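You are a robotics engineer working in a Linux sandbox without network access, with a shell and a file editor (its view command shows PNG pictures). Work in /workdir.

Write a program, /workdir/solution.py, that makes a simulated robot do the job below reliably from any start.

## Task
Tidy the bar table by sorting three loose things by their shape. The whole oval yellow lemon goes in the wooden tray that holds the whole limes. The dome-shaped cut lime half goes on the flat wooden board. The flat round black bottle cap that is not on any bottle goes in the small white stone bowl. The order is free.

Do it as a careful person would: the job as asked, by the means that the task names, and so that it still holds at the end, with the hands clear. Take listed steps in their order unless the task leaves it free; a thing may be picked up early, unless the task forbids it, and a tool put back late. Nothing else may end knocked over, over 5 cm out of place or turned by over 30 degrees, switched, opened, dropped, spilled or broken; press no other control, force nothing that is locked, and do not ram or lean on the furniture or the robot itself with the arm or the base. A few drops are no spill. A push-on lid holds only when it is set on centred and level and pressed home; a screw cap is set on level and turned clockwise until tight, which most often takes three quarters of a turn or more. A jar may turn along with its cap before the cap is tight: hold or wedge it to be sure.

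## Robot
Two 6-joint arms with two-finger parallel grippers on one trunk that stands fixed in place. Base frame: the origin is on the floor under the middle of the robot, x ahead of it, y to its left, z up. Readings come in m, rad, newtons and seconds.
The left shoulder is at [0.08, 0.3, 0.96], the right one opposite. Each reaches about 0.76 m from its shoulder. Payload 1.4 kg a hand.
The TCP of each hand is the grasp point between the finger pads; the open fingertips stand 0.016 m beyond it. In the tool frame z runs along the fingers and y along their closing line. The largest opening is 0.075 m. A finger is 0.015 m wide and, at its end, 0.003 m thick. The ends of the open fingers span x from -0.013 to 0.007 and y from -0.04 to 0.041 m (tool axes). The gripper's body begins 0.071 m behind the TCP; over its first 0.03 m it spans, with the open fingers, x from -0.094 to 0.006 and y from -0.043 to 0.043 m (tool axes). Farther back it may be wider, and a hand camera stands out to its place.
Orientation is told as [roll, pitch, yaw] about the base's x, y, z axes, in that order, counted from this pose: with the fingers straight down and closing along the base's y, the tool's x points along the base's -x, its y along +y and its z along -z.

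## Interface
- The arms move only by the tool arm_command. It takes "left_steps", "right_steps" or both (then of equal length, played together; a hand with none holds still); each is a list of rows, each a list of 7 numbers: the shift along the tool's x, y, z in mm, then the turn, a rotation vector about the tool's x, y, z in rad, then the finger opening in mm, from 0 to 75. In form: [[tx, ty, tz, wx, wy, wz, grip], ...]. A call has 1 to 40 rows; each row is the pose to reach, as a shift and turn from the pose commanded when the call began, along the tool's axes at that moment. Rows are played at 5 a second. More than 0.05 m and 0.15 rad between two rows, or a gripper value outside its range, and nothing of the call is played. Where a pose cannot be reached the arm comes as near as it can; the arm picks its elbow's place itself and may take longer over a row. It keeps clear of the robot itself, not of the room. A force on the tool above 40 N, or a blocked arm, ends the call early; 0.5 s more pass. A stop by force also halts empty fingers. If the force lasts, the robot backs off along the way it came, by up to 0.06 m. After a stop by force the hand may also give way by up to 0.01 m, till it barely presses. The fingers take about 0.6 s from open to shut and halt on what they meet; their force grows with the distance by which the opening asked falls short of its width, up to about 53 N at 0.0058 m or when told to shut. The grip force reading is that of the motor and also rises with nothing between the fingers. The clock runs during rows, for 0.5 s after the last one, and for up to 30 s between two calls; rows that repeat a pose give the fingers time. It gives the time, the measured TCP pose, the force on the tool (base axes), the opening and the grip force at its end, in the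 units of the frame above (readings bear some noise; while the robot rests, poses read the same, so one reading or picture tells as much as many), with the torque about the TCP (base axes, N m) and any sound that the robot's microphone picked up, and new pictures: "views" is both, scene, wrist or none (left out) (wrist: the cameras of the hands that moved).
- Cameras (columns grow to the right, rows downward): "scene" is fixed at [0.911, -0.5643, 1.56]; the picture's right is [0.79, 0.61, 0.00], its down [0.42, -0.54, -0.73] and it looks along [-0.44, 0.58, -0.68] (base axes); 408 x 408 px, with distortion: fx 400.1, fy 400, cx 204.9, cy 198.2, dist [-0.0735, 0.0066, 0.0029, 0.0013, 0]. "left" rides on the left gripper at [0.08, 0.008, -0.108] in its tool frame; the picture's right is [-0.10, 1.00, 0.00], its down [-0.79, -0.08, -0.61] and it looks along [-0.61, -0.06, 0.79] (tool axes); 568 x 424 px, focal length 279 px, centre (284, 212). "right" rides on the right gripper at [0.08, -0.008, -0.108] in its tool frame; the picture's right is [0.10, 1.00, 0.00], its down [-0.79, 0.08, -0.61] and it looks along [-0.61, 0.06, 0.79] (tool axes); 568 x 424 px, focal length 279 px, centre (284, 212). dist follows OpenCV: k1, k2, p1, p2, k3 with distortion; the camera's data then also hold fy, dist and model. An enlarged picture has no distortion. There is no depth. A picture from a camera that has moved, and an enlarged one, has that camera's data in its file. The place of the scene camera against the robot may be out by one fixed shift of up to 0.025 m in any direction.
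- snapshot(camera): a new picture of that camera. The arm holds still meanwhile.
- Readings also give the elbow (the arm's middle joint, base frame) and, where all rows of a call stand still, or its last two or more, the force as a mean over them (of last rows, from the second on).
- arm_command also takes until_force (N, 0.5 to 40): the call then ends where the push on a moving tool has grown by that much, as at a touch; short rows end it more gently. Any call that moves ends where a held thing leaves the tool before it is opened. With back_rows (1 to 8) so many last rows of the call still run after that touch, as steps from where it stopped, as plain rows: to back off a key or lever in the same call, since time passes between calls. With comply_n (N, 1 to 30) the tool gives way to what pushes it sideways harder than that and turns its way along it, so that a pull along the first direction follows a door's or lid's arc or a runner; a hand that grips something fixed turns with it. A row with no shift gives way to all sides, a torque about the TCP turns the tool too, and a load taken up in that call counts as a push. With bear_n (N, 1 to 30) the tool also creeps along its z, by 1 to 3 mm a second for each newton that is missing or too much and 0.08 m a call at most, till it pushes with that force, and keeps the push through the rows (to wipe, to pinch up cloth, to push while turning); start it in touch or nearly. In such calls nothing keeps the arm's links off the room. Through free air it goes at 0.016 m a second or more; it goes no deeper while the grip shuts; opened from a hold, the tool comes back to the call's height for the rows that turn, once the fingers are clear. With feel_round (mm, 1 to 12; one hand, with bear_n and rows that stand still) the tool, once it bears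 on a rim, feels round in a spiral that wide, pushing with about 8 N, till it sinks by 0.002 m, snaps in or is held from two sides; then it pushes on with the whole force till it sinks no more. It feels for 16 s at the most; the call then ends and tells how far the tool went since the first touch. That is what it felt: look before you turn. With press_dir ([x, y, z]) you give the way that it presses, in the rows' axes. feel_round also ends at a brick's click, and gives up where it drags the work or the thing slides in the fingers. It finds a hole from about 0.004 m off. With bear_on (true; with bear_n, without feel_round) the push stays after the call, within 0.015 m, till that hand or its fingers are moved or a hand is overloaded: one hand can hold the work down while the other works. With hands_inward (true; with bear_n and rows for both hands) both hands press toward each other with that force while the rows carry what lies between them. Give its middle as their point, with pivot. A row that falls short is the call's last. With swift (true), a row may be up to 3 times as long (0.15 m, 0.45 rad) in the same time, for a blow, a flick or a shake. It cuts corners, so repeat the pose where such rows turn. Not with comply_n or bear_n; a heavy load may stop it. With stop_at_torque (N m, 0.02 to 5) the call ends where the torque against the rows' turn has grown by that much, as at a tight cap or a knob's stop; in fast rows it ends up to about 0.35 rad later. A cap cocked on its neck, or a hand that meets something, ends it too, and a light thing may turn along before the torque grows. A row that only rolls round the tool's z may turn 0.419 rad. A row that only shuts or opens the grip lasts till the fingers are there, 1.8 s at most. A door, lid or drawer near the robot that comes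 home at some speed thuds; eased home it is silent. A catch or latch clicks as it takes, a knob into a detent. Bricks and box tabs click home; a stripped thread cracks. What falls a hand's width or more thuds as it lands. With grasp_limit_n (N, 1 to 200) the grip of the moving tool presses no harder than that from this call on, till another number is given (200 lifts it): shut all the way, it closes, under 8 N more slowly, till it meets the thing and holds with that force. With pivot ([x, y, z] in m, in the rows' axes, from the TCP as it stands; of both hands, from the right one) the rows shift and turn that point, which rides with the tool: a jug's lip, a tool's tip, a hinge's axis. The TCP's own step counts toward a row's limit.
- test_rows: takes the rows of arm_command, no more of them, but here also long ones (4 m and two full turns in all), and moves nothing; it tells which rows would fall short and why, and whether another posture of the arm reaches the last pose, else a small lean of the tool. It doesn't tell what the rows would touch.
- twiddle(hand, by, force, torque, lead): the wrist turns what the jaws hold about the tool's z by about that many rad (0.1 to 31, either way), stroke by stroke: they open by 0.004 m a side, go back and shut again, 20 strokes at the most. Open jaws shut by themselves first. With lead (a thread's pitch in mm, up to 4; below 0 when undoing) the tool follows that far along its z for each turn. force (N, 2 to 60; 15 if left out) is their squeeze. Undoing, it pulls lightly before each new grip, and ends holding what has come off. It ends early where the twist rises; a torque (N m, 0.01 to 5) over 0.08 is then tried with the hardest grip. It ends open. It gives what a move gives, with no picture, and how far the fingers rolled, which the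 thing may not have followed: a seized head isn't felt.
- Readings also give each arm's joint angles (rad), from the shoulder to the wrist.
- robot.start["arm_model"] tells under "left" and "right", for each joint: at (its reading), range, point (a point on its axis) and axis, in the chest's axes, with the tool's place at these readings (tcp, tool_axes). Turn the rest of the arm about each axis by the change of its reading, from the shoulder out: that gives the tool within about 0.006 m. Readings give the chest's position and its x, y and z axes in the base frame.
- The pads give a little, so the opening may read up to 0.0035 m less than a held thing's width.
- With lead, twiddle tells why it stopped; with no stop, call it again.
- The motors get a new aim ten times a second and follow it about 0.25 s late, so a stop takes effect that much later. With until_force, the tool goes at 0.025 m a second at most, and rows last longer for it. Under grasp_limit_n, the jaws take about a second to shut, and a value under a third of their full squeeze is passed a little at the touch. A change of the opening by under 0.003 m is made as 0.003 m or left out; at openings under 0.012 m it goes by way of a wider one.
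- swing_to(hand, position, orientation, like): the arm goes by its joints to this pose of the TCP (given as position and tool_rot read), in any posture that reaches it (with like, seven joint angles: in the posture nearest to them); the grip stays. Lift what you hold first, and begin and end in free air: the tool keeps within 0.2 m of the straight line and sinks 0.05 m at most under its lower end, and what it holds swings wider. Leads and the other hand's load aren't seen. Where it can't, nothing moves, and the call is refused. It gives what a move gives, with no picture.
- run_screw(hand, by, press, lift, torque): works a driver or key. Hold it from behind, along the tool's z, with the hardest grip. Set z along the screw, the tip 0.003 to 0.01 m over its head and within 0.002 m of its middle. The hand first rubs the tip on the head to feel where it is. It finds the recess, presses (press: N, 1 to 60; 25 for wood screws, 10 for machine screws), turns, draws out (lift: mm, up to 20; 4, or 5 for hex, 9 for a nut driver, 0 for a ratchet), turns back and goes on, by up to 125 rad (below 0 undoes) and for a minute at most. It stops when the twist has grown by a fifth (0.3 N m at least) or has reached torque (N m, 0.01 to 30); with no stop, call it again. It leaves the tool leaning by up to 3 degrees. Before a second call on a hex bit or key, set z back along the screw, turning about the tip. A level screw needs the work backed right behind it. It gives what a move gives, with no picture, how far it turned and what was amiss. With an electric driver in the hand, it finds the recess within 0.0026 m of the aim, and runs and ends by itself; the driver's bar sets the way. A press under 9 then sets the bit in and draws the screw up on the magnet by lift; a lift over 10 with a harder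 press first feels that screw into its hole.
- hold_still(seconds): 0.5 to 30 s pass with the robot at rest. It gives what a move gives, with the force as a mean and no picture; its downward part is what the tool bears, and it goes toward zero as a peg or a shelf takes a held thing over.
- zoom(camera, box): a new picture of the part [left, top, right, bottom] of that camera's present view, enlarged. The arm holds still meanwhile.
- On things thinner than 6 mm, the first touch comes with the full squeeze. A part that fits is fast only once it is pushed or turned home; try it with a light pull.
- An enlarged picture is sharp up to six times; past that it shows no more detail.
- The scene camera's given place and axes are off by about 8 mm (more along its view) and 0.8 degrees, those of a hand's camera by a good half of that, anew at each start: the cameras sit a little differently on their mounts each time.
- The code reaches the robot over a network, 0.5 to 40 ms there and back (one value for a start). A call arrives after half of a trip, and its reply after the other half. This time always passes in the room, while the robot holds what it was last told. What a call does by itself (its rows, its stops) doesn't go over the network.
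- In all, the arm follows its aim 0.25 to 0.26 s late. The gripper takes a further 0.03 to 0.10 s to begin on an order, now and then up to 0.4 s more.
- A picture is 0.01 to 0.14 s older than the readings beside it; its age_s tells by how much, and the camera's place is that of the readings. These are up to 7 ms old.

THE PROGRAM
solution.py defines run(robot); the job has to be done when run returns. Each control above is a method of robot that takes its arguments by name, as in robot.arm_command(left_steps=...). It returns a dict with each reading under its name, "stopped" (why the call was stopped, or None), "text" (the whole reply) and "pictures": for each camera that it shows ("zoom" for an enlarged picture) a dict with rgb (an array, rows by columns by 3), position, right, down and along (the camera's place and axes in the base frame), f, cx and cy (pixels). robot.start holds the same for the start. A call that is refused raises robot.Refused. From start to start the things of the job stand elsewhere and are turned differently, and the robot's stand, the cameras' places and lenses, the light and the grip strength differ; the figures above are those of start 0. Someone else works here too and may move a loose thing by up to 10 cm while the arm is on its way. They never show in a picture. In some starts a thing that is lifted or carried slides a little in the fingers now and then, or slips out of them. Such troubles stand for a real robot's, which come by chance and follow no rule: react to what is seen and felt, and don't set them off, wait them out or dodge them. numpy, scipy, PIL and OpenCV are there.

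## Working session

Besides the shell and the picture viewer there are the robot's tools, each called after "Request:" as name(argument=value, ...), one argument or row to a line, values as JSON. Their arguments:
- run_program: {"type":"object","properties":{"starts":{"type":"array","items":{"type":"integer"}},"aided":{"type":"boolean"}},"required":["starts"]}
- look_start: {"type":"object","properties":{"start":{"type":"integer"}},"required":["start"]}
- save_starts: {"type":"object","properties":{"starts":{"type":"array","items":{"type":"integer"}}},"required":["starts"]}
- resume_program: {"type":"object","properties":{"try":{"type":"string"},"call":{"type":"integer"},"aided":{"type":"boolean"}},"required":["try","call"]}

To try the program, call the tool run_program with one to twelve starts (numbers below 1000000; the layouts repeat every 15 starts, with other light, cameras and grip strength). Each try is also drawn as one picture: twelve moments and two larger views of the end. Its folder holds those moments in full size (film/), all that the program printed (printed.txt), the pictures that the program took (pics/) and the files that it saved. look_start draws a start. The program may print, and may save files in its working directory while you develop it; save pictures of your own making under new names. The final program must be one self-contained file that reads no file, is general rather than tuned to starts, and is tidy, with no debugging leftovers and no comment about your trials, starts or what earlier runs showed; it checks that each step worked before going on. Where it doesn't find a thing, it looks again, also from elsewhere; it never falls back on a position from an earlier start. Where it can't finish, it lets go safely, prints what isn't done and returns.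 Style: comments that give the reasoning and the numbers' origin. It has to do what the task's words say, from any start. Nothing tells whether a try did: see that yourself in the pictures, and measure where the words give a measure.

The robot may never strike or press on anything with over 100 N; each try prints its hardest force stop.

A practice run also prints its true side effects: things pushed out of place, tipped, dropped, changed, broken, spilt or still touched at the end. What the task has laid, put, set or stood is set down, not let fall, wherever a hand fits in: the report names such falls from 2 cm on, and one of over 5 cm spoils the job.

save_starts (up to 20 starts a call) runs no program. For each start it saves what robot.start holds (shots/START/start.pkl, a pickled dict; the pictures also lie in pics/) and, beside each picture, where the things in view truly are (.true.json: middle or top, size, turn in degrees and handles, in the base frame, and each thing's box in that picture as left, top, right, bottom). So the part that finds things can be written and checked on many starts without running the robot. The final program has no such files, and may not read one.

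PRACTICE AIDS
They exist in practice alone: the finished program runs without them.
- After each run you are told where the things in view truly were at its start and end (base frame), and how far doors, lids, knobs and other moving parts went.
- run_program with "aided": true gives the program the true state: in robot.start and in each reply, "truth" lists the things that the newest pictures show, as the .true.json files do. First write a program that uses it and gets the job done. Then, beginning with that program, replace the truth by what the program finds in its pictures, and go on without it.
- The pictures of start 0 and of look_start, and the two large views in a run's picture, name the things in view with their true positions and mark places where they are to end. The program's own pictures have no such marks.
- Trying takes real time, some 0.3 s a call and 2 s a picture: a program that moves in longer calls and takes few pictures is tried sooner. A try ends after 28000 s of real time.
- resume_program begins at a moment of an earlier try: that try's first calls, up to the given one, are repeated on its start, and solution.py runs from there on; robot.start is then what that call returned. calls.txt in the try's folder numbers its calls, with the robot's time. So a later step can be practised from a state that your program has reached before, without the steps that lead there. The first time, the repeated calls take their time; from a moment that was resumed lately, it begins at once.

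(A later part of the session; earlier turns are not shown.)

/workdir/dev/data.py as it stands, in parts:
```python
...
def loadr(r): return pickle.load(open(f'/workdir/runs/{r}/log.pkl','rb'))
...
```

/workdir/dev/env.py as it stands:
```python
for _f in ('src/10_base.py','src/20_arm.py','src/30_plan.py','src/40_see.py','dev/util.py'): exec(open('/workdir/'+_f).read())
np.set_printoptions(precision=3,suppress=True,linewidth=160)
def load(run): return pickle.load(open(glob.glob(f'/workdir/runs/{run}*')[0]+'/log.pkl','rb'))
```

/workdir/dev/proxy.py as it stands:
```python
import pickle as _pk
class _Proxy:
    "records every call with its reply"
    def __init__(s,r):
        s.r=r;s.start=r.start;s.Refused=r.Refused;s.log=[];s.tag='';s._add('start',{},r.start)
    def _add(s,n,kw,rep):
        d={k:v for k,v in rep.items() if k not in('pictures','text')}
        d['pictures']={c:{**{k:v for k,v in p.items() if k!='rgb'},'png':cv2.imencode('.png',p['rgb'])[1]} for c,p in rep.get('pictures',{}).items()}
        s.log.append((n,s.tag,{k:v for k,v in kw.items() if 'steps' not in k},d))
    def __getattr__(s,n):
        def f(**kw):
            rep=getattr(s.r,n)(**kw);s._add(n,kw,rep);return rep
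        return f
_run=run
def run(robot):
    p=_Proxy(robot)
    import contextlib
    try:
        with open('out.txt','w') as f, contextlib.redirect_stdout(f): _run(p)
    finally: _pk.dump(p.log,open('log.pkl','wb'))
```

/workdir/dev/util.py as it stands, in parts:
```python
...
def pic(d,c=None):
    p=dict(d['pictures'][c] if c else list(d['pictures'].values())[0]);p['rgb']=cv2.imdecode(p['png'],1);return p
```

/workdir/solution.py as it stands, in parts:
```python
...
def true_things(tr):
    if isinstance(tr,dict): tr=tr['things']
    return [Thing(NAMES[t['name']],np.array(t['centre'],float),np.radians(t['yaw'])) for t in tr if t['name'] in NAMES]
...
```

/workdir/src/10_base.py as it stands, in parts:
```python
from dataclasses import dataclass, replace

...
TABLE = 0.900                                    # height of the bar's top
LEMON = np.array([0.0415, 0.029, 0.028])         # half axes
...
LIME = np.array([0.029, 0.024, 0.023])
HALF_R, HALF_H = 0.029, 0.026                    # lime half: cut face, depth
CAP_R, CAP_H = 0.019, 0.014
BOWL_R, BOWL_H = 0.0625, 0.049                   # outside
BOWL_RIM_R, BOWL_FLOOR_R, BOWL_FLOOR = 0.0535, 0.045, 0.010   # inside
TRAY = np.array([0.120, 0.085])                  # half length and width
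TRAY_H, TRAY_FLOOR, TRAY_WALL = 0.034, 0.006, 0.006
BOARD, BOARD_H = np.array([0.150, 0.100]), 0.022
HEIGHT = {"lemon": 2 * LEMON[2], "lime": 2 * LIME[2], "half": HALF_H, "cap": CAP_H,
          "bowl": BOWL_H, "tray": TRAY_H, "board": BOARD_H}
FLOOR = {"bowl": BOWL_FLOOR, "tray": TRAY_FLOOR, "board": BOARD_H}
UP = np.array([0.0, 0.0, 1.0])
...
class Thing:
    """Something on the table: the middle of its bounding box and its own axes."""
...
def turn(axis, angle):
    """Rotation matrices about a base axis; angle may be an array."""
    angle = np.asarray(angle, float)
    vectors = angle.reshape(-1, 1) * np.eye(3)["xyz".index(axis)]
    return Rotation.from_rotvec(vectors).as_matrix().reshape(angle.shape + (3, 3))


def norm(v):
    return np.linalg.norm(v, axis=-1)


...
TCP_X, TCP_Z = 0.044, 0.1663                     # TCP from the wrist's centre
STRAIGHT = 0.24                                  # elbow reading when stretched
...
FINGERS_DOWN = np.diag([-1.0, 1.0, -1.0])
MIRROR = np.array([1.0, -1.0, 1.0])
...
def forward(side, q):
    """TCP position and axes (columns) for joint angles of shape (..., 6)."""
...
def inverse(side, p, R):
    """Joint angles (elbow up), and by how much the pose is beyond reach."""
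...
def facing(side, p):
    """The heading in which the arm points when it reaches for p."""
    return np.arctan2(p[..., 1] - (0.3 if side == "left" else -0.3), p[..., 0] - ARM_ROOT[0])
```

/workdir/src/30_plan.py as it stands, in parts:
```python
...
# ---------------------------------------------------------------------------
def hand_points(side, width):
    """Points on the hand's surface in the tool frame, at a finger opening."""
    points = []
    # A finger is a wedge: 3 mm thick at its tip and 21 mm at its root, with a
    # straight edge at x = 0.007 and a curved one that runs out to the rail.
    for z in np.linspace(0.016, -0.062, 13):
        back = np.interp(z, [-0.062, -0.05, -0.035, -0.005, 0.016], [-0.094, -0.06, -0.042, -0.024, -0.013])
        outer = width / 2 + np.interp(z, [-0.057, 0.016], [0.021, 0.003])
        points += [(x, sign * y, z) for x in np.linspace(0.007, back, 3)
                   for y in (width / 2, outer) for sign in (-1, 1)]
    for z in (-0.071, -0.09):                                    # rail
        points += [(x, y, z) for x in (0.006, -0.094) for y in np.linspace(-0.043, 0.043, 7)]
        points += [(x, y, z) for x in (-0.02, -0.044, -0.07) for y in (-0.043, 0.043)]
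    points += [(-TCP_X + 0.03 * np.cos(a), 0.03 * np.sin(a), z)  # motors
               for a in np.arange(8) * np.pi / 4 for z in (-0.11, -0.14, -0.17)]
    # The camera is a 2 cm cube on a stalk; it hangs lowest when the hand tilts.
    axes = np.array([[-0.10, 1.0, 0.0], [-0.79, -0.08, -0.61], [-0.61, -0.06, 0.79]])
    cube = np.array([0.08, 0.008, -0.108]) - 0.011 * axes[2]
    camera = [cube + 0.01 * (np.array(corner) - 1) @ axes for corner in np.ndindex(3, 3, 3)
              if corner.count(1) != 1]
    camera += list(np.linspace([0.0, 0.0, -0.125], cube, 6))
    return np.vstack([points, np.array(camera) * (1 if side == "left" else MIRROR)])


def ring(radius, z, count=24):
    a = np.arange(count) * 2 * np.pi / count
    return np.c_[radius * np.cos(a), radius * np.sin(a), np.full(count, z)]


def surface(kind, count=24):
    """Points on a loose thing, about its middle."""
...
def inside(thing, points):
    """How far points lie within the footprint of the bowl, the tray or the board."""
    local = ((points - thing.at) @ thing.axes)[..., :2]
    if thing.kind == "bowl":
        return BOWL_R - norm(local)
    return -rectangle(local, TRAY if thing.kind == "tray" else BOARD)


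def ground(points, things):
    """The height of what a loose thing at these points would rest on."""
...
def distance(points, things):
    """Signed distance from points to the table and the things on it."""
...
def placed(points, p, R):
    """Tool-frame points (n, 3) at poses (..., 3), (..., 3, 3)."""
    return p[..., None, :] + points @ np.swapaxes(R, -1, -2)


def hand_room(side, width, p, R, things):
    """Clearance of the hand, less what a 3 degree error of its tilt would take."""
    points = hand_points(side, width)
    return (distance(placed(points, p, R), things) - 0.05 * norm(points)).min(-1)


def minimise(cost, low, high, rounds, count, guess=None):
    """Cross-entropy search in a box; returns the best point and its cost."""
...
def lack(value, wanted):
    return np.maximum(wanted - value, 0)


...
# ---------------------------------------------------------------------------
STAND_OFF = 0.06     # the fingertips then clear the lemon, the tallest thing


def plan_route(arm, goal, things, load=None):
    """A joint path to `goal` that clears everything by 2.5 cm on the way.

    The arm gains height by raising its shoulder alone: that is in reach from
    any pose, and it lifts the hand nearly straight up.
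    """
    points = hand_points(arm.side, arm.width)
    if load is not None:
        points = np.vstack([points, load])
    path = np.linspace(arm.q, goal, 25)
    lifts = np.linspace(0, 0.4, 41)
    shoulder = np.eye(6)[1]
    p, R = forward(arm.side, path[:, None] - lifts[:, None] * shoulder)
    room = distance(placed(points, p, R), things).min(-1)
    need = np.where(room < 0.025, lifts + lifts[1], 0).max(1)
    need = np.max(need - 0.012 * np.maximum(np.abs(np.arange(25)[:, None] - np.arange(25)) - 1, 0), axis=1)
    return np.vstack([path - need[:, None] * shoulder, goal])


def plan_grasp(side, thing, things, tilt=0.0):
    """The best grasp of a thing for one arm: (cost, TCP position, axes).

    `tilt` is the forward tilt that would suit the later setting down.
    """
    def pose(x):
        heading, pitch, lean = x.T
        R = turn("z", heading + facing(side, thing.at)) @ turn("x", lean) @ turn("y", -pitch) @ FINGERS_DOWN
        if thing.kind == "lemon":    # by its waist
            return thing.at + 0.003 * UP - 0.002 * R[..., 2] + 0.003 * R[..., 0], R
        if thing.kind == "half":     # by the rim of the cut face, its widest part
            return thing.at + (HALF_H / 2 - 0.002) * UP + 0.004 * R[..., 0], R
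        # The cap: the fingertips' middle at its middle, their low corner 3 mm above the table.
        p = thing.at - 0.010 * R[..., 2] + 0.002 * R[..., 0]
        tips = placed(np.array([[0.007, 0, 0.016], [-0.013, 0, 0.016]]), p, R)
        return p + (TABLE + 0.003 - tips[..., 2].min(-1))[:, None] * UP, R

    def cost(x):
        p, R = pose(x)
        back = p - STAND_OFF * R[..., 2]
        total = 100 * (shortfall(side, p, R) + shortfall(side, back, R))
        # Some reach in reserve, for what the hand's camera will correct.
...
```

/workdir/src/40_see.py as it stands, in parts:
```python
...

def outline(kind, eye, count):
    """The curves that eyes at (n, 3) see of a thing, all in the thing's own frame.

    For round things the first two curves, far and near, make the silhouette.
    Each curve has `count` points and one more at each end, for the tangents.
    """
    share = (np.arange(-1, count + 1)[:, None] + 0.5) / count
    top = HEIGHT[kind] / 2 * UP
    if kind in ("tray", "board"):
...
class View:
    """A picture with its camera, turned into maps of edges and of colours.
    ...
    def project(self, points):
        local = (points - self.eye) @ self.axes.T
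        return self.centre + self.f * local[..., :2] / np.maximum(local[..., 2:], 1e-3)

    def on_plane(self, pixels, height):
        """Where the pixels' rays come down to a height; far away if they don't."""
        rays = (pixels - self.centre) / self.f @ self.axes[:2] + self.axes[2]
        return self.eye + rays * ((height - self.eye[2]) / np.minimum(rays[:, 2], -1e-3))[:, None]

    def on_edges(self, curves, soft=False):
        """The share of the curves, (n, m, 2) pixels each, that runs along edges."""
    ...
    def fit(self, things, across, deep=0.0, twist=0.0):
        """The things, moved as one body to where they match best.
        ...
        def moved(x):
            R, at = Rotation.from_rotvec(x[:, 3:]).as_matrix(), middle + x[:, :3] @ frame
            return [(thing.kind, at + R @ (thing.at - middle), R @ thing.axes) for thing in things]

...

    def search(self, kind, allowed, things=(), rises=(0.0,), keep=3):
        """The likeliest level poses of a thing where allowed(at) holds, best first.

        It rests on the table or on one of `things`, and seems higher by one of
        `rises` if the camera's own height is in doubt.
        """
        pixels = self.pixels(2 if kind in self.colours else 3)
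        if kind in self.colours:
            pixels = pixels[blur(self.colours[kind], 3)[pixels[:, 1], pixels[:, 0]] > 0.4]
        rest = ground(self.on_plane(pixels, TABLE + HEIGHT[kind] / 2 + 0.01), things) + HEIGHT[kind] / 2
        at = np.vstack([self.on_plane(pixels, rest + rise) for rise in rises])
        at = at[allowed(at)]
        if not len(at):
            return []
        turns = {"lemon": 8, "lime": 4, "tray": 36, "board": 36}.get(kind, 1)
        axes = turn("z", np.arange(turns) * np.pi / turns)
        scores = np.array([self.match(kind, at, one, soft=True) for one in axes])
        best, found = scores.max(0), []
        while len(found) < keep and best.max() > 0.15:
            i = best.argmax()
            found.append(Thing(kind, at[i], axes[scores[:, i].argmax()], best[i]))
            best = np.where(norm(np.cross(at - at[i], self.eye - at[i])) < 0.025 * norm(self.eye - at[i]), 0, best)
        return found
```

```bash
cd /workdir && cat > src/20_arm.py <<'E'
# ---------------------------------------------------------------------------
# An arm with its camera
# ---------------------------------------------------------------------------
class Trouble(Exception):
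    """A step did not work; the job looks again and tries anew."""


# Friction leaves each joint this far (rad) behind its command.
JOINT_LAG = np.array([0.004, 0.013, 0.009, 0.008, 0.005, 0.005])
# The joints' shares in a small correction; the shoulder sticks most.
NIMBLE = np.array([1.0, 0.5, 0.7, 1.0, 0.0, 0.0])
OPEN = 75.0
# The straight stretches of a finger's silhouette, in the tool frame with y
# counted from the pad: the pad's far edge, and the back from tip to root.
FINGER_EDGES = np.array([[[-0.0082, 0.0, 0.012], [-0.0360, 0.0, -0.030]],
                         [[0.0052, 0.0037, 0.016], [0.0052, 0.0067, -0.002]],
                         [[0.0052, 0.0066, -0.006], [0.0052, 0.0197, -0.038]]])


class Arm:
    """One arm, servoed on its joint readings.

    Rows count from the commanded pose, which the robot doesn't report, so it
    is tracked here. Each joint acts like a gear with play: it stays put until
    the command is JOINT_LAG ahead; `play` is where in that band it stands.
    `shift` takes positions from the arm's readings into the map of the table.
    """

    def __init__(self, robot, side):
        self.robot, self.side, self.grip = robot, side, OPEN
        self.shift, self.aligned = np.zeros(3), False
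        self.mount_error, self.finger_views = np.zeros(3), []
        self.read(robot.start)
        self.command, self.play = self.q, np.zeros(6)

    def read(self, reply):
        self.reply = reply
        self.p = np.array(reply[self.side + "_position"]) + self.shift
        self.R = Rotation.from_euler("xyz", reply[self.side + "_tool_rot"]).as_matrix() @ FINGERS_DOWN
        self.width = reply[self.side + "_width"]
        self.q = self.joints(self.p, self.R)

    def pose(self, q):
        p, R = forward(self.side, q)
        return p + self.shift, R

    def joints(self, p, R):
        return inverse(self.side, p - self.shift, R)[0]

    def shortfall(self, p, R):
        return shortfall(self.side, p - self.shift, R)

    def correct(self, p):
        """Take p as the TCP's true place in the map."""
        self.shift, self.p = self.shift + p - self.p, p

    def send(self, commands, grips=None, **options):
        """Play joint commands as rows; raises Trouble if the call is stopped."""
        p0, R0 = self.pose(self.command)
        p, R = self.pose(np.array(commands))
        grips = np.broadcast_to(self.grip if grips is None else grips, len(p))
        rows = np.c_[(p - p0) @ R0 * 1000, Rotation.from_matrix(R0.T @ R).as_rotvec(), grips]
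        self.read(self.robot.arm_command(**{self.side + "_steps": rows.tolist()}, **options))
        self.grip = float(grips[-1])
        if self.reply["stopped"]:       # a stop leaves the command at the measured pose
            self.command, self.play = self.q, np.zeros(6)
            raise Trouble(f"{self.side} arm: {self.reply['stopped']}")
        for command in commands:
            self.play = np.clip(self.play + command - self.command, -JOINT_LAG, JOINT_LAG)
            self.command = command
        if "out of reach" in self.reply["text"]:
            self.sync()

    def sync(self):
        """Know the command again, by a swing to where the arm already is."""
        self.command, self.play = self.q, np.zeros(6)
        with suppress(self.robot.Refused):
            self.read(self.robot.swing_to(hand=self.side, position=self.reply[self.side + "_position"],
                                          orientation=self.reply[self.side + "_tool_rot"],
                                          like=self.reply[self.side + "_joint angles"]))

    def follow(self, path, step, lead=0.8):
        """Go through joint poses, in rows of at most `step` m (up to 0.03)."""
        corners = np.vstack([self.q, path])
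        fine = np.linspace(0, len(corners) - 1, 8 * len(corners))
        path = np.stack([np.interp(fine, np.arange(len(corners)), joint) for joint in corners.T], -1)
        p, R = self.pose(path)
        turned = Rotation.from_matrix(R[:-1].transpose(0, 2, 1) @ R[1:]).magnitude()
        # 0.09 rad a row leaves room for the joints' lead within the limit of 0.15.
        rows = np.maximum(norm(np.diff(p, axis=0)) / step, turned / min(5 * step, 0.09))
        along = np.r_[0, np.cumsum(rows + 1e-9)]
        # Ease in and out, so that neither the soft arm nor its load is jolted.
        count = int(np.ceil(along[-1] * 1.25))
        even = np.arange(1, count + 1) / count
        stations = along[-1] * (even - 0.25 * np.sin(2 * np.pi * even) / (2 * np.pi))
        poses = np.stack([np.interp(stations, along, joint) for joint in path.T], -1)
        for first in range(0, count, 40):
            q, play, commands = self.q, self.play, []
            sag = self.q - (self.command - self.play)
            for pose in poses[first:first + 40]:
                # A joint that has to move gets the lead that friction takes.
                share = np.clip(np.abs(pose - q) / 0.002, 0, 1)
                play = play + share * (lead * JOINT_LAG * np.sign(pose - q) - play)
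                command = pose - sag + play
                command[2] = max(command[2], STRAIGHT + 0.08)
                commands.append(command)
                q = pose
            self.send(commands)

    def line(self, p, R, step):
        """Move the TCP straight to a pose."""
        share = np.linspace(0, 1, 9)[1:, None]
        twist = Rotation.from_matrix(self.R.T @ R).as_rotvec()
        turned = self.R @ Rotation.from_rotvec(share * twist).as_matrix()
        self.follow(self.joints(self.p + share * (p - self.p), turned), step)

    def nudge(self, p):
        """Take up a miss of some millimetres, with the least motion of the joints.

        Near full stretch, keeping the orientation too would take large joint
        moves that nearly cancel, each with its play.
        """
        reach = (self.pose(self.q + 1e-4 * np.diag(NIMBLE))[0] - self.p).T / 1e-4
        move = reach.T @ np.linalg.solve(reach @ reach.T + 0.02**2 * np.eye(3), p - self.p)
        self.follow([self.q + 0.8 * NIMBLE * move], 0.002, lead=0.4)

    def set_grip(self, grip, rows=1, **options):
        self.send([self.command] * rows, np.linspace(self.width * 1000, grip, rows + 1)[1:].clip(0, OPEN), **options)

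    def look(self, load=None):
        """A coarse and a fine view from the hand's camera; `load` is what it holds."""
        self.read(self.robot.hold_still(seconds=0.5))
        picture = self.robot.snapshot(camera=self.side)["pictures"][self.side]
        eye, axes = np.array(picture["position"]) + self.shift, camera_axes(picture)
        if self.width > 0.073 and len(self.finger_views) < 4:
            self.calibrate(View(picture, (eye - self.p) @ self.R, axes @ self.R, 0.5))
        cover = [placed(part, self.p, self.R) for part in (*jaw_points(self.width), load) if part is not None]
        return [View(picture, eye + self.R @ self.mount_error, axes, scale, cover) for scale in (0.4, 1.0)]

    def calibrate(self, view):
        """Find where the camera truly sits, from the open fingers in its pictures."""
        self.finger_views.append(view)
        edges = [np.linspace(*(ends + [0, self.width / 2, 0]), 12) * [1, sign, 1]
                 for ends in FINGER_EDGES for sign in (-1, 1)]

        def cost(x, soft):
            return -np.mean([view.on_edges([view.project(edge - x[:, None]) for edge in edges], soft)
                             for view in self.finger_views], axis=0)

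        span = np.array([0.014, 0.008, 0.016])      # the mount errs most along the view
        x, _ = minimise(lambda x: cost(x, True), -span, span, 8, 300)
        x, least = minimise(lambda x: cost(x, False), x - span / 4, x + span / 4, 8, 60, guess=x)
        if least < -0.6:
            self.mount_error = x
E
python - <<'E'
s=open('/workdir/src/10_base.py').read()
s=s.replace("from dataclasses import","from contextlib import suppress\nfrom dataclasses import")
open('/workdir/src/10_base.py','w').write(s)
s=open('/workdir/src/30_plan.py').read()
i=s.index('def hand_points');j=s.index('    points += [(-TCP_X')
s=s[:i]+'''def jaw_points(width):
    """Points on each finger and on their rail, in the tool frame, at an opening."""
    finger = []
    # A finger is a wedge: 3 mm thick at its tip and 21 mm at its root, with a
    # straight edge at x = 0.007 and a curved one that runs out to the rail.
    for z in np.linspace(0.016, -0.062, 13):
        back = np.interp(z, [-0.062, -0.05, -0.035, -0.005, 0.016], [-0.094, -0.06, -0.042, -0.024, -0.013])
        outer = width / 2 + np.interp(z, [-0.057, 0.016], [0.021, 0.003])
        finger += [(x, y, z) for x in np.linspace(0.007, back, 3) for y in (width / 2, outer)]
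    rail = [(x, y, z) for z in (-0.071, -0.09) for x in (0.006, -0.094) for y in np.linspace(-0.043, 0.043, 7)]
    rail += [(x, y, z) for z in (-0.071, -0.09) for x in (-0.02, -0.044, -0.07) for y in (-0.043, 0.043)]
    return np.array(finger), finger * MIRROR, np.array(rail)


def hand_points(side, width):
    """Points on the whole hand, with its motors and its camera."""
'''+s[j:]
s=s.replace('''    points += [(-TCP_X + 0.03 * np.cos(a), 0.03 * np.sin(a), z)  # motors
               for a in np.arange(8) * np.pi / 4 for z in (-0.11, -0.14, -0.17)]
''','''    motors = np.vstack([ring(0.03, z, 8) for z in (-0.11, -0.14, -0.17)]) - [TCP_X, 0, 0]
''').replace("np.vstack([points, np.array(camera)","np.vstack([*jaw_points(width), motors, np.array(camera)")
s=s[:s.index('def plan_route')]+'''def plan_route(arm, goal, things, load=None):
    """A joint path to `goal` that clears everything by 2.5 cm on the way.

    The arm gains height by raising its shoulder alone: that is in reach from
    any pose, and it lifts the hand nearly straight up.
    """
    points = hand_points(arm.side, arm.width)
    if load is not None:
        points = np.vstack([points, load])
    path = np.linspace(arm.q, goal, 25)
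    lifts = np.linspace(0, 0.4, 41)
    shoulder = np.eye(6)[1]
    room = distance(placed(points, *arm.pose(path[:, None] - lifts[:, None] * shoulder)), things).min(-1)
    need = np.where(room < 0.025, lifts + lifts[1], 0).max(1)
    apart = np.abs(np.arange(25)[:, None] - np.arange(25))
    need = np.max(need - 0.012 * np.maximum(apart - 1, 0), axis=1)      # rise and sink gradually
    return np.vstack([path - need[:, None] * shoulder, goal])


def plan_grasp(arm, thing, things):
    """The best grasp of a thing for one arm: (cost, TCP position, axes).

    Fingers straight down reach only 0.43 m out, so the hand tilts forward. The
    half and the cap are taken at about the tilt that their setting down needs.
    """
    tilt = {"lemon": 0.0, "half": 0.45, "cap": 0.7}[thing.kind]
    hand = hand_points(arm.side, 0.075)

    def pose(x):
        heading, pitch, lean = x.T
        R = turn("z", heading + facing(arm.side, thing.at)) @ turn("x", lean) @ turn("y", -pitch) @ FINGERS_DOWN
        if thing.kind == "lemon":    # by its waist
            return thing.at + 0.003 * UP - 0.002 * R[..., 2] + 0.003 * R[..., 0], R
        if thing.kind == "half":     # by the rim of the cut face, its widest part
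            return thing.at + (HALF_H / 2 - 0.002) * UP + 0.004 * R[..., 0], R
        # The cap: the fingertips' middle at its middle, their low corner 2 mm above its base.
        p = thing.at - 0.010 * R[..., 2] + 0.002 * R[..., 0]
        tips = placed(np.array([[0.007, 0, 0.016], [-0.013, 0, 0.016]]), p, R)
        return p + (thing.at[2] - CAP_H / 2 + 0.002 - tips[..., 2].min(-1))[:, None] * UP, R

    def cost(x):
        p, R = pose(x)
        back = p - STAND_OFF * R[..., 2]
        total = 100 * (arm.shortfall(p, R) + arm.shortfall(back, R))
        # Some reach in reserve, for what the hand's camera will correct.
        total += 10 * arm.shortfall(p + 0.012 * turn("z", facing(arm.side, p))[..., 0], R)
        total += 100 * lack(hand_room(arm.side, 0.075, p, R, []), 0.0)
        for at in (p, (p + back) / 2):
            cloud = placed(hand, at, R)
            away = distance(cloud, things)
            room = (np.where(away < cloud[..., 2] - TABLE, away, 1) - 0.05 * norm(hand)).min(-1)
            total += 50 * lack(room, 0.002) + 5 * lack(room, 0.010)
        if thing.kind == "lemon":
            askew = R[..., 1] @ thing.axes[:, 0]
            return total + 8 * askew**2 + 1.0 * x[:, 2]**2 + 0.3 * x[:, 1]**2 + 0.004 * x[:, 0]**2
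        return total + 10 * x[:, 2]**2 + 0.5 * (x[:, 1] - tilt)**2 + 0.05 * x[:, 0]**2

    x, least = minimise(cost, [-2.0, -0.5, -0.5], [2.0, 1.0, 0.5], 6, 200)
    p, R = pose(x[None])
    return least, p[0], R[0]


def plan_release(arm, held, width, target, things):
    """Where to let go of a thing, `held` in the tool frame: (cost, TCP position, axes).

    The search trades the height of the release against room for the hand: far
    out the hand must tilt, which brings the camera down, unless the wrist
    rolls it aside.
    """
    body = placed(surface(held.kind, 12), held.at, held.axes)
    span = {"tray": TRAY, "board": BOARD, "bowl": np.full(2, BOWL_RIM_R)}[target.kind]
    opened = min(width + LET_GO, 0.075)

    def pose(x):
        spot = target.at[:2] + x[:, :2] @ target.axes[:2, :2].T
        R = turn("z", facing(arm.side, spot) + x[:, 3]) @ turn("y", -x[:, 4]) @ FINGERS_DOWN @ turn("z", x[:, 5])
        lowest = (R[:, 2] @ body.T).min(-1)
        return np.c_[spot - (R @ held.at)[:, :2], TABLE + FLOOR[target.kind] + x[:, 2] - lowest], R

    def cost(x):
        p, R = pose(x)
        total = 100 * arm.shortfall(p, R) + 12 * x[:, 2]
        total += 0.15 * lack(arm.joints(p, R)[:, 2], STRAIGHT + 0.6)     # a straight arm steers badly
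        room = np.min([hand_room(arm.side, opening, p - back * R[..., 2], R, things)
                       for opening, back in ((width, 0), (opened, 0), (opened, 0.025))], axis=0)
        total += 60 * lack(room, 0.002) + 4 * lack(room, 0.008)
        total += 0.02 * x[:, 3]**2 + 0.01 * x[:, 5]**2 + 0.02 * x[:, 4]**2
        level = (R @ held.axes)[:, 2]
        within = inside(target, p + R @ held.at)
        if held.kind == "lemon":
            # Its widest section must pass down between the limes and the walls.
            cloud = placed(body, p, R)
            cloud[..., 2] = TABLE + LIME[2] + TRAY_FLOOR
            beside = distance(cloud, things).min(-1)
            return (total + 60 * lack(beside, 0.003) + 10 * lack(beside, 0.010)
                    + 60 * lack(within, TRAY_WALL + LEMON[1]) + 0.1 * level[:, 0]**2)
        if held.kind == "cap":
            within -= BOWL_R - BOWL_RIM_R + CAP_R
            room = distance(placed(body, p, R), things).min(-1)
            return (total + 60 * lack(within, 0.003) + 6 * lack(within, 0.012)
                    + 60 * lack(room, np.minimum(x[:, 2], 0.003)) + 0.6 * (1 - level[:, 2]))
        return total + 60 * lack(within, HALF_R + 0.02) + 6 * lack(within, HALF_R + 0.055) + 4 * (1 - level[:, 2])

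    x, least = minimise(cost, [*-span, 0.001, -0.9, -0.2, -1.95], [*span, 0.045, 0.9, 1.35, 1.95], 14, 300)
    p, R = pose(x[None])
    return least, p[0], R[0]


def plan_look(arm, point, things, load=None, ahead=0.11):
    """Joint angles from which the hand's camera sees a point, past what it holds."""
    points = hand_points(arm.side, 0.075)
    if load is not None:
        points = np.vstack([points, load])
    R = turn("z", facing(arm.side, point)) @ turn("y", -np.arange(0.35, 1.25, 0.05)) @ FINGERS_DOWN
    for away in np.arange(ahead, 0.35, 0.015):
        p = point - R @ np.array([0.025, 0.0, away])
        good = (arm.shortfall(p, R) == 0) & (distance(placed(points, p, R), things).min(-1) > 0.03)
        if good.any():
            return arm.joints(p, R)[good.argmax()]
    raise Trouble(f"the {arm.side} arm has no pose to look from")


'''
s=s.replace("the tallest thing\n","the tallest thing\nLET_GO = 0.016       # the fingers open by this much, which keeps them off the walls\n")
open('/workdir/src/30_plan.py','w').write(s)
s=open('/workdir/src/40_see.py').read()
s=s.replace('''def outline(kind''','''def camera_axes(picture):
    return np.array([picture[name] for name in ("right", "down", "along")], float)


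def outline(kind''')
s=s.replace('''    def search(self''','''    def find(self, kind, allowed, things=(), deep=0.0, keep=3):
        """Fitted candidates for a thing, best first.

        `deep` is the doubt in the camera's height; they are then placed by their size.
        """
        twist = {"lemon": 0.3, "lime": 0.5, "tray": 0.08, "board": 0.08}.get(kind, 0.0)
        rises = np.arange(-deep, deep + 1e-6, 0.015) if deep else [0.0]
        found = [self.fit([thing], 5 * norm(thing.at - self.eye) / self.f, deep, [0, 0, twist])[0]
                 for thing in self.search(kind, allowed, things, rises, keep)]
        return sorted(found, key=lambda thing: -thing.score)

    def search(self''').replace("def search(self, kind, allowed, things=(), rises=(0.0,), keep=3):","def search(self, kind, allowed, things, rises, keep):")
open('/workdir/src/40_see.py','w').write(s+'\n\n')
E
cat > src/50_job.py <<'E'
# ---------------------------------------------------------------------------
# The map of the table
# ---------------------------------------------------------------------------
TARGET = {"lemon": "tray", "half": "board", "cap": "bowl"}
# The least match that counts as a find. A thing's own outline scores about 0.8
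# and others up to 0.5; the tray's thin rim and the board's pale edge give less.
SURE = {"lemon": 0.6, "half": 0.65, "cap": 0.56, "lime": 0.52, "bowl": 0.58, "tray": 0.3, "board": 0.5}


def in_reach(at):
    """The part of the table that the arms can work on. Capped bottles stand beyond it."""
    return (at[..., 0] > 0.33) & (norm(np.stack([at[..., 0] - 0.08, abs(at[..., 1]) - 0.3], -1)) < 0.80)


def apart(a, b):
    return norm((a - b)[..., :2])


class Table:
    """What stands where, as the scene camera sees it."""

    def __init__(self, robot):
        self.robot = robot
        self.things, self.limes = {}, []
        self.lift = None        # the error in the scene camera's height
        self.mistaken = []      # finds that a close look did not bear out

    def all(self, but=None):
        return [thing for kind, thing in self.things.items() if kind != but] + self.limes

    def view(self, picture, scale=1.0):
        eye = np.array(picture["position"]) - (self.lift or 0.0) * UP
        return View(picture, eye, camera_axes(picture), scale)

    def zoom(self, whole, at, radius, pixel):
        """An enlarged view of a ball round `at`, with pixels about `pixel` m wide."""
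        size, far = len(whole.free), norm(at - whole.eye)
        half = min(radius * whole.f / far, size / 2)
        middle = whole.project(at).clip(half, size - half)
        box = np.r_[middle - half, middle + half].round().astype(int).tolist()
        picture = self.robot.zoom(camera="scene", box=box)["pictures"]["zoom"]
        return self.view(picture, min(far / pixel / picture["f"], 1.0))

    def survey(self):
        """Map the table anew. The bowl, tray and board stay put unless they are seen elsewhere."""
        picture = self.robot.snapshot(camera="scene")["pictures"]["scene"]
        for kind in TARGET:
            self.things.pop(kind, None)
        close = {"bowl": self.map_bowl(self.view(picture))}
        whole = self.view(picture)
        close["tray"] = self.map_tray(whole)
        close["board"] = self.map_board(whole)
        for kind, target in TARGET.items():
            if close[target]:
                self.map_loose(close[target], [kind], lambda at: inside(self.things[target], at) > 0.015)
        self.map_loose(whole, list(TARGET), in_reach)

    def map_bowl(self, whole):
        for guess in whole.find("bowl", in_reach):
            view = self.zoom(whole, guess.at, 0.11, 0.0008)
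            bowl, = view.fit(view.fit([guess], 0.012, 0.05), 0.003, 0.015)
            if bowl.score > SURE["bowl"]:
                if self.lift is None:   # the bowl's size tells its distance, and so the camera's height
                    self.lift = bowl.at[2] - TABLE - BOWL_H / 2
                    view.eye, bowl.at = view.eye - self.lift * UP, bowl.at - self.lift * UP
                self.things["bowl"] = self.rested(view, bowl)
                return view
        return None

    def map_tray(self, whole):
        """The tray is the rectangle round the limes."""
        limes = [lime.at for lime in whole.find("lime", in_reach, keep=6) if lime.score > SURE["lime"]]
        if not limes:
            return None
        middle = np.median(limes, axis=0)
        view = self.zoom(whole, middle, 0.21, 0.0014)
        for tray in view.find("tray", lambda at: apart(at, middle) < 0.08, keep=4):
            limes = view.find("lime", lambda at: inside(tray, at) > 0.02, [tray], keep=6)
            limes = [lime for lime in limes if lime.score > SURE["lime"]]
            if tray.score > SURE["tray"] and limes:
                self.things["tray"], self.limes = tray, limes
                return view
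        return None

    def map_board(self, whole):
        others = [thing for thing in self.all("board") if thing.kind in FLOOR]

        def allowed(at):    # it lies wholly on the table, beside the bowl and the tray
            return in_reach(at) & (at[:, 0] > 0.44) & np.all([inside(one, at) < -0.08 for one in others], axis=0)

        for guess in whole.find("board", allowed, keep=4):
            view = self.zoom(whole, guess.at, 0.21, 0.0014)
            board, = view.fit([guess], 0.015, 0.015, [0, 0, 0.06])
            if board.score > SURE["board"]:
                self.things["board"] = self.rested(view, board)
                return view
        return None

    def map_loose(self, view, kinds, allowed, deep=0.0):
        """Add loose things to the map. Where two kinds fit one place, the better match has it."""
        found = [thing for kind in TARGET for thing in view.find(kind, allowed, self.all(), deep)]
        taken = self.all()
        for thing in sorted(found, key=lambda thing: -thing.score):
            thing = self.rested(view, thing)
            others = [one for one in taken if one.kind not in FLOOR]
            others += [one for one in self.mistaken if one.kind == thing.kind]
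            if thing.score > SURE[thing.kind] and all(apart(one.at, thing.at) > 0.025 for one in others):
                taken.append(thing)
                if thing.kind in kinds:
                    self.things.setdefault(thing.kind, thing)

    def rested(self, view, thing):
        """The thing, slid along its line of sight till it stands on what is under it."""
        rest = (TABLE if thing.kind in FLOOR else ground(thing.at, self.all())) + HEIGHT[thing.kind] / 2
        return replace(thing, at=view.on_plane(view.project(thing.at[None]), rest)[0])

    def done(self, kind):
        thing, target = self.things.get(kind), self.things.get(TARGET[kind])
        return bool(thing and target and inside(target, thing.at) > 0.02)


# ---------------------------------------------------------------------------
# The job
# ---------------------------------------------------------------------------
PARK = np.array([-1.2, -0.1, 1.85, 1.3, np.pi / 2, 0.0])    # swung aside, out of the scene camera's way
GRIP_N = 15         # ample for a 0.1 kg lemon, and well short of crushing the thin cap
# The opening when the fingers hold a thing across its middle; the pads give by up to 3.5 mm.
HELD = {"lemon": (0.048, 0.066), "half": (0.046, 0.061), "cap": (0.033, 0.041)}
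FEASIBLE = 1.0      # a plan's cost; this much means a clash or a miss of about 1 cm


class Job:
    def __init__(self, robot):
        self.robot, self.table = robot, Table(robot)
        self.arms = [Arm(robot, side) for side in ("left", "right")]

    def run(self):
        for arm in self.arms:
            # The hands begin below the table's edge: straight up first.
            arm.line(arm.p + [-0.01, 0, 0.11], arm.R, 0.03)
            self.park(arm)
        tries = dict.fromkeys(TARGET, 0)
        while True:
            self.table.survey()
            left = [kind for kind in TARGET if not self.table.done(kind)]
            kind = next((kind for kind in left if tries[kind] < 4), None)
            if kind is None:
                return left
            tries[kind] += 1
            try:
                self.sort(kind)
            except Trouble as trouble:
                print(f"{kind}: {trouble}")
            for arm in self.arms:
                self.park(arm)

    def sort(self, kind):
        if kind not in self.table.things or TARGET[kind] not in self.table.things:
            raise Trouble("not found")
        arm = self.choose_arm(kind)
        if not arm.aligned:
            arm.aligned = self.align(arm, kind, 0.045)
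            if not arm.aligned:
                raise Trouble("could not align")
        held = self.pick(arm, kind)
        self.place(arm, held)

    def go(self, arm, goal, step=0.03, load=None):
        arm.follow(plan_route(arm, goal, self.table.all(), load), step)

    def park(self, arm):
        if abs(arm.q - PARK).max() > 0.1:
            arm.grip = OPEN
            self.go(arm, PARK)
            arm.sync()

    def choose_arm(self, kind):
        """The arm on the target's side, unless only the other one can do it."""
        thing, target = self.table.things[kind], self.table.things[TARGET[kind]]
        others = self.table.all(kind)
        for arm in self.arms[::1 if target.at[1] > 0 else -1]:
            cost, p, R = plan_grasp(arm, thing, others)
            held = Thing(kind, (thing.at - p) @ R, R.T @ thing.axes)
            if cost < FEASIBLE and plan_release(arm, held, np.mean(HELD[kind]), target, others)[0] < FEASIBLE:
                return arm
        raise Trouble("neither arm can take it there")

    def align(self, arm, kind, doubt, load=None):
        """Tie the arm's readings to the map by a look at the limes or the bowl."""
        marks = self.table.limes if kind == "lemon" else [self.table.things["bowl"]]
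        middle = np.mean([mark.at for mark in marks], axis=0)
        self.go(arm, plan_look(arm, middle, self.table.all(), load), 0.03 if load is None else 0.015, load)
        coarse, fine = arm.look(load)
        seen = fine.fit(coarse.fit(marks, doubt, doubt, 0.1), 0.004, 0.008, 0.04)
        if np.mean([one.score for one in seen]) < 0.45:
            return False
        arm.correct(marks[0].at + marks[0].axes @ seen[0].axes.T @ (arm.p - seen[0].at))
        return True

    def sight(self, arm, thing, radius):
        """The thing as the hand's camera sees it within `radius` of its place, or None."""
        coarse, fine = arm.look()
        found = coarse.find(thing.kind, lambda at: apart(at, thing.at) < radius, self.table.all(), 0.015)
        twist = [0, 0, 0.15] if thing.kind == "lemon" else [0.25, 0.25, 0]
        found = [fine.fit(coarse.fit([one], 0.004, 0.015, twist), 0.002, 0.006, np.divide(twist, 3))[0]
                 for one in found[:2]]
        others = [one for one in self.table.all(thing.kind) if one.kind not in FLOOR]
        found = [one for one in found if one.score > SURE[thing.kind]
                 and all(apart(one.at, other.at) > 0.03 for other in others)]
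        return max(found, key=lambda one: one.score, default=None)

    def pick(self, arm, kind):
        """Take a thing; returns it in the tool frame."""
        things, others = self.table.things, self.table.all(kind)
        for _ in range(4):
            thing = things[kind]
            cost, p, R = plan_grasp(arm, thing, others)
            if cost > FEASIBLE:
                raise Trouble("no grasp where it lies now")
            self.go(arm, arm.joints(p - STAND_OFF * R[:, 2], R))
            seen = self.sight(arm, thing, 0.14)
            if seen is None:
                raise Trouble("the hand's camera doesn't see it")
            turned = kind == "lemon" and abs(seen.axes[:, 0] @ thing.axes[:, 1]) > 0.2
            if apart(seen.at, thing.at) < 0.018 and not turned:
                break
            # Too far for an error of the arm: it has been moved.
            at = np.r_[seen.at[:2], ground(seen.at, others) + HEIGHT[kind] / 2]
            things[kind] = replace(thing, at=at, axes=seen.axes if kind == "lemon" else thing.axes)
        else:
            raise Trouble("it keeps changing its place")
        # Close in by stages; each look shortens the way that is gone blind.
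        for stage in range(5):
            arm.correct(arm.p + thing.at - seen.at)
            if stage < 2:
                arm.line(p - (0.025, 0)[stage] * R[:, 2], R, (0.01, 0.006)[stage])
            elif norm(arm.p - p) > 0.0035 and stage < 4:
                arm.nudge(p)
            else:
                break
            seen = self.sight(arm, thing, 0.02)
            if seen is None:
                arm.line(p - STAND_OFF * R[:, 2], R, 0.01)
                raise Trouble("lost from sight on the approach")
        arm.set_grip(0, grasp_limit_n=GRIP_N)
        if not HELD[kind][0] < arm.width < HELD[kind][1]:
            arm.set_grip(OPEN, 4)
            arm.line(p - STAND_OFF * R[:, 2], R, 0.01)
            raise Trouble("the fingers did not get it")
        del things[kind]
        # Closing centres it between the pads.
        return Thing(kind, (thing.at - arm.p) @ arm.R * [1, 0, 1], arm.R.T @ (seen.axes if kind == "lemon" else thing.axes))

    def place(self, arm, held):
        kind = held.kind
        load = placed(surface(kind, 12), held.at, held.axes)
        if kind != "half":      # the board is wide enough to need no second look
            self.align(arm, kind, 0.02, load)
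        cost, p, R = plan_release(arm, held, arm.width, self.table.things[TARGET[kind]], self.table.all())
        path = plan_route(arm, arm.joints(p, R), self.table.all(), load)
        arm.follow(path[:-1], 0.015)
        arm.follow(path[-1:], 0.006)
        arm.set_grip(min((arm.width + LET_GO) * 1000, OPEN), 4)
        self.table.things[kind] = Thing(kind, arm.p + arm.R @ held.at, arm.R @ held.axes)
        arm.line(arm.p - 0.04 * arm.R[:, 2], arm.R, 0.008)


def run(robot):
    left = Job(robot).run()
    print("Not done: " + ", ".join(left) if left else "All three things are sorted.")
E
cat > dev/trace.py <<'E'


def _trace():
    import functools
    np.set_printoptions(precision=3,suppress=True,linewidth=200)
    def sh(x):
        if isinstance(x,Thing): return f"{x.kind}{np.round(x.at*1000).astype(int)}@{x.score:.2f}"
        if isinstance(x,(list,tuple)): return '['+' '.join(sh(y) for y in x)+']'
        if isinstance(x,Arm): return x.side
        if isinstance(x,np.ndarray): return '' if x.ndim>1 else str(np.round(x*1000).astype(int))
        if isinstance(x,float): return f'{x:.3f}'
        return '' if isinstance(x,(View,Job,Table)) or callable(x) else str(x)
    def wrap(o,n,after):
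        f=o[n] if isinstance(o,dict) else getattr(o,n)
        def g(*a,**k):
            if _P: _P[0].tag=n+' '+' '.join(sh(x) for x in a if isinstance(x,(str,Thing,Arm)))
            r=f(*a,**k)
            s=after(r,*a)
            if s is not None: print(f"{len(_P[0].log) if _P else 0:3d} {n} {s}")
            return r
        if isinstance(o,dict): o[n]=g
        else: setattr(o,n,g)
    G=globals()
    wrap(Table,'survey',lambda r,s:f"lift {sh(s.lift)} {sh(s.all())}")
    wrap(Job,'align',lambda r,s,a,*x:f"{a.side} {r} shift {sh(a.shift)} mount {sh(a.mount_error)}")
    wrap(Job,'sight',lambda r,s,a,t,rad:f"{sh(r)} off {sh(r.at-t.at) if r else ''} up {np.round(np.degrees(r.axes[:2,2])) if r else ''} p {sh(a.p)} shift {sh(a.shift)}")
    wrap(Job,'pick',lambda r,s,a,k:f"{sh(r)} w {a.width}")
    wrap(G,'plan_grasp',lambda r,a,t,o:f"{a.side} {t.kind} {r[0]:.2f} {sh(r[1])} tilt {np.degrees(np.arccos(-r[2][2,2])):.0f}")
    wrap(G,'plan_release',lambda r,a,h,w,t,o:f"{a.side} {r[0]:.2f} {sh(r[1])} thing {sh(r[1]+r[2]@h.at)} tilt {np.degrees(np.arccos(-r[2][2,2])):.0f} gap {1000*(placed(placed(surface(h.kind),h.at,h.axes),r[1],r[2])[:,2].min()-TABLE-FLOOR[t.kind]):.0f}")
    wrap(Arm,'set_grip',lambda r,a,*x:f"{a.side} p {sh(a.p)} w {a.width} F {np.round(a.reply[a.side+'_force'])}")
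    wrap(Arm,'sync',lambda r,a:None if abs(a.q-PARK).max()<.1 else 'SHORT')
_P=[]
_trace()
E
sed -i 's/    p=_Proxy(robot)/    p=_Proxy(robot);_P.append(p)/' dev/proxy.py
cat > dev/b.sh <<'E'
#!/bin/bash
cd /workdir; cat src/10_base.py src/30_plan.py src/40_see.py src/20_arm.py src/50_job.py > final.py
if [ "$1" = final ]; then cp final.py solution.py; else cat final.py dev/trace.py dev/proxy.py > solution.py; fi
python -c "exec(open('solution.py').read())"
E
chmod +x dev/b.sh; dev/b.sh; sed -i "s#'src/40_see.py',#'src/40_see.py','src/50_job.py',#" dev/env.py
cat > dev/t15.py <<'E'
# survey offline: zooms are emulated from the recorded tiles
exec(open('/workdir/dev/data.py').read())
class Fake:
    def __init__(s,L,tag):
        s.p=pic([d for n,t,kw,d in L if n=='snapshot' and t==tag][0]);s.T=[pic(d) for n,t,kw,d in L if n=='zoom' and t==tag];s.n=0
    def snapshot(s,camera): return {'pictures':{'scene':s.p}}
    def zoom(s,camera,box):
        s.n+=1;k=408/(box[2]-box[0]);p={x:s.p[x] for x in('position','right','down','along')}
        p.update(f=s.p['f']*k,cx=(s.p['cx']-box[0])*k,cy=(s.p['cy']-box[1])*k)
        u,v=np.meshgrid((np.arange(408)+.5-p['cx'])/p['f'],(np.arange(408)+.5-p['cy'])/p['f']);acc=0;w=0
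        for t in s.T:
            U,V=(u*t['f']+t['cx']-.5).astype('f'),(v*t['f']+t['cy']-.5).astype('f');m=np.clip(np.minimum(np.minimum(U,407-U),np.minimum(V,407-V)),1e-3,30)[...,None]
            acc=acc+m*cv2.remap(t['rgb'],U,V,cv2.INTER_CUBIC,borderMode=cv2.BORDER_REPLICATE);w=w+m
        p['rgb']=(acc/w).astype(np.uint8);return {'pictures':{'zoom':p}}
C={r:(R,t) for r,R,t in pickle.load(open('dev/cams.pkl','rb'))}
for r in C:
    L=loadr(r);W=true_things(L[0][3]['truth']);T=Table(None)
    for tag in('survey','end'):
        t0=time.time();T.robot=Fake(L,tag);T.survey();R,t=C[r];out=[]
        for f in T.all():
            at=R.T@(f.at+(T.lift or 0)*UP-t);e=min((apart(at,w.at) for w in W if w.kind==f.kind))
            out.append(f"{f.kind[:2]}{f.score*100:.0f}"+(f"/{e*1000:.0f}" if tag=='survey' else '+' if f.kind in TARGET and T.done(f.kind) else ''))
        print(r[9:],f"lift {((T.lift or 0)-(R@[.6,0,.91]+t)[2]+.91)*1000:.0f}",*out,f'z{T.robot.n} {time.time()-t0:.1f}s')
E
python dev/t15.py
```

```text
4 lift 3 bo94/2 tr54/1 bo101/2 ha103/2 le84/6 ca83/2 li95/1 li89/1 li85/2 li76/2 z3 2.2s
4 lift 3 bo94 tr53 bo102 le92+ ha107+ ca83 li96 li87 li85 li76 z3 2.4s
1 lift 7 bo97/4 tr53/8 bo110/4 ha97/5 le92/2 ca85/5 li100/4 li94/5 li93/6 li93/5 z3 2.2s
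1 lift 7 bo102 tr52 bo108 le98+ ha89+ li101 li99 li98 li95 z3 2.4s
10 lift 10 bo93/6 tr55/6 bo121/4 ha108/5 le92/4 ca81/6 li92/4 li91/5 li89/4 li82/5 z3 2.2s
10 lift 10 bo97 tr54 bo115 le98+ ha113+ ca57+ li92 li90 li89 li85 z3 2.3s
11 lift 4 bo87/6 tr61/3 bo86/6 ha109/1 le90/5 ca76/4 li88/1 li85/0 li81/2 li80/2 z3 2.3s
11 lift 4 bo88 tr52 bo85 le89+ ha92+ li87 li85 li81 li80 z3 2.2s
12 lift 7 bo88/3 tr68/2 bo122/5 ha108/3 le94/5 ca82/3 li95/2 li90/4 li88/4 li85/3 z3 2.4s
12 lift 7 bo89 tr67 bo121 le97+ ha81+ ca63+ li95 li90 li88 li86 z3 2.3s
13 lift 1 bo98/1 tr50/2 bo85/1 ha97/1 le81/7 ca78/3 li88/1 li81/0 li75/1 li66/1 z3 2.3s
13 lift 1 bo99 tr51 bo87 le82+ ha97+ li89 li80 li75 li66 z3 2.4s
14 lift 2 bo89/4 tr57/1 bo108/5 ha113/1 le94/4 ca82/2 li97/1 li94/1 li89/1 li89/0 z3 2.2s
14 lift 2 bo90 tr43 bo109 ha98+ ca58 li94 li93 li89 li88 li60 z3 2.3s
2 lift 2 bo93/5 tr60/5 bo95/7 le92/2 ha92/5 ca83/3 li91/1 li90/2 li88/1 li83/1 z3 2.2s
2 lift 2 bo93 tr61 bo96 le92+ ha85+ ca83 li91 li91 li91 li88 z3 2.3s
3 lift 2 bo95/2 tr50/1 bo113/3 ha102/2 le91/5 ca81/2 li99/2 li90/2 li89/2 li77/2 z3 2.3s
3 lift 2 bo97 tr52 bo114 le96+ ha91+ ca60 li99 li86 li86 li71 z3 2.3s
5 lift -3 bo92/3 tr56/8 bo104/2 ha95/5 le91/9 ca81/5 li100/7 li98/5 li97/6 li92/5 z3 2.2s
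5 lift -3 bo95 tr55 bo101 le102+ ha88+ ca73+ li100 li100 li98 li89 z3 2.3s
6 lift 5 bo95/7 tr45/3 bo110/5 ha107/4 le89/1 ca80/4 li91/1 li89/1 li86/2 li81/3 z3 2.6s
6 lift 5 bo94 tr45 bo110 le94+ ha107+ ca66 li91 li88 li86 li82 z3 2.5s
7 lift 4 bo89/4 tr54/2 bo82/9 ha103/4 le96/1 ca82/2 li97/1 li97/1 li96/2 li93/1 z3 2.0s
7 lift 4 bo93 tr51 bo79 le91+ ha82+ ca69+ li97 li97 li96 li94 z3 2.0s
8 lift -4 bo83/3 tr64/7 bo89/3 ha112/3 le98/4 ca82/2 li96/2 li92/2 li92/2 li91/1 z3 1.9s
8 lift -4 bo85 tr52 bo85 le88+ ha81+ ca67+ li96 li92 li92 li91 z3 2.1s
9 lift 8 bo88/10 tr49/6 bo72/11 ha98/8 le96/9 ca72/9 li95/9 li92/8 li91/9 li85/9 z3 2.3s
9 lift 8 bo89 tr43 bo72 le99+ ha72+ ca71 li92 li92 li90 li85 z3 2.4s
```

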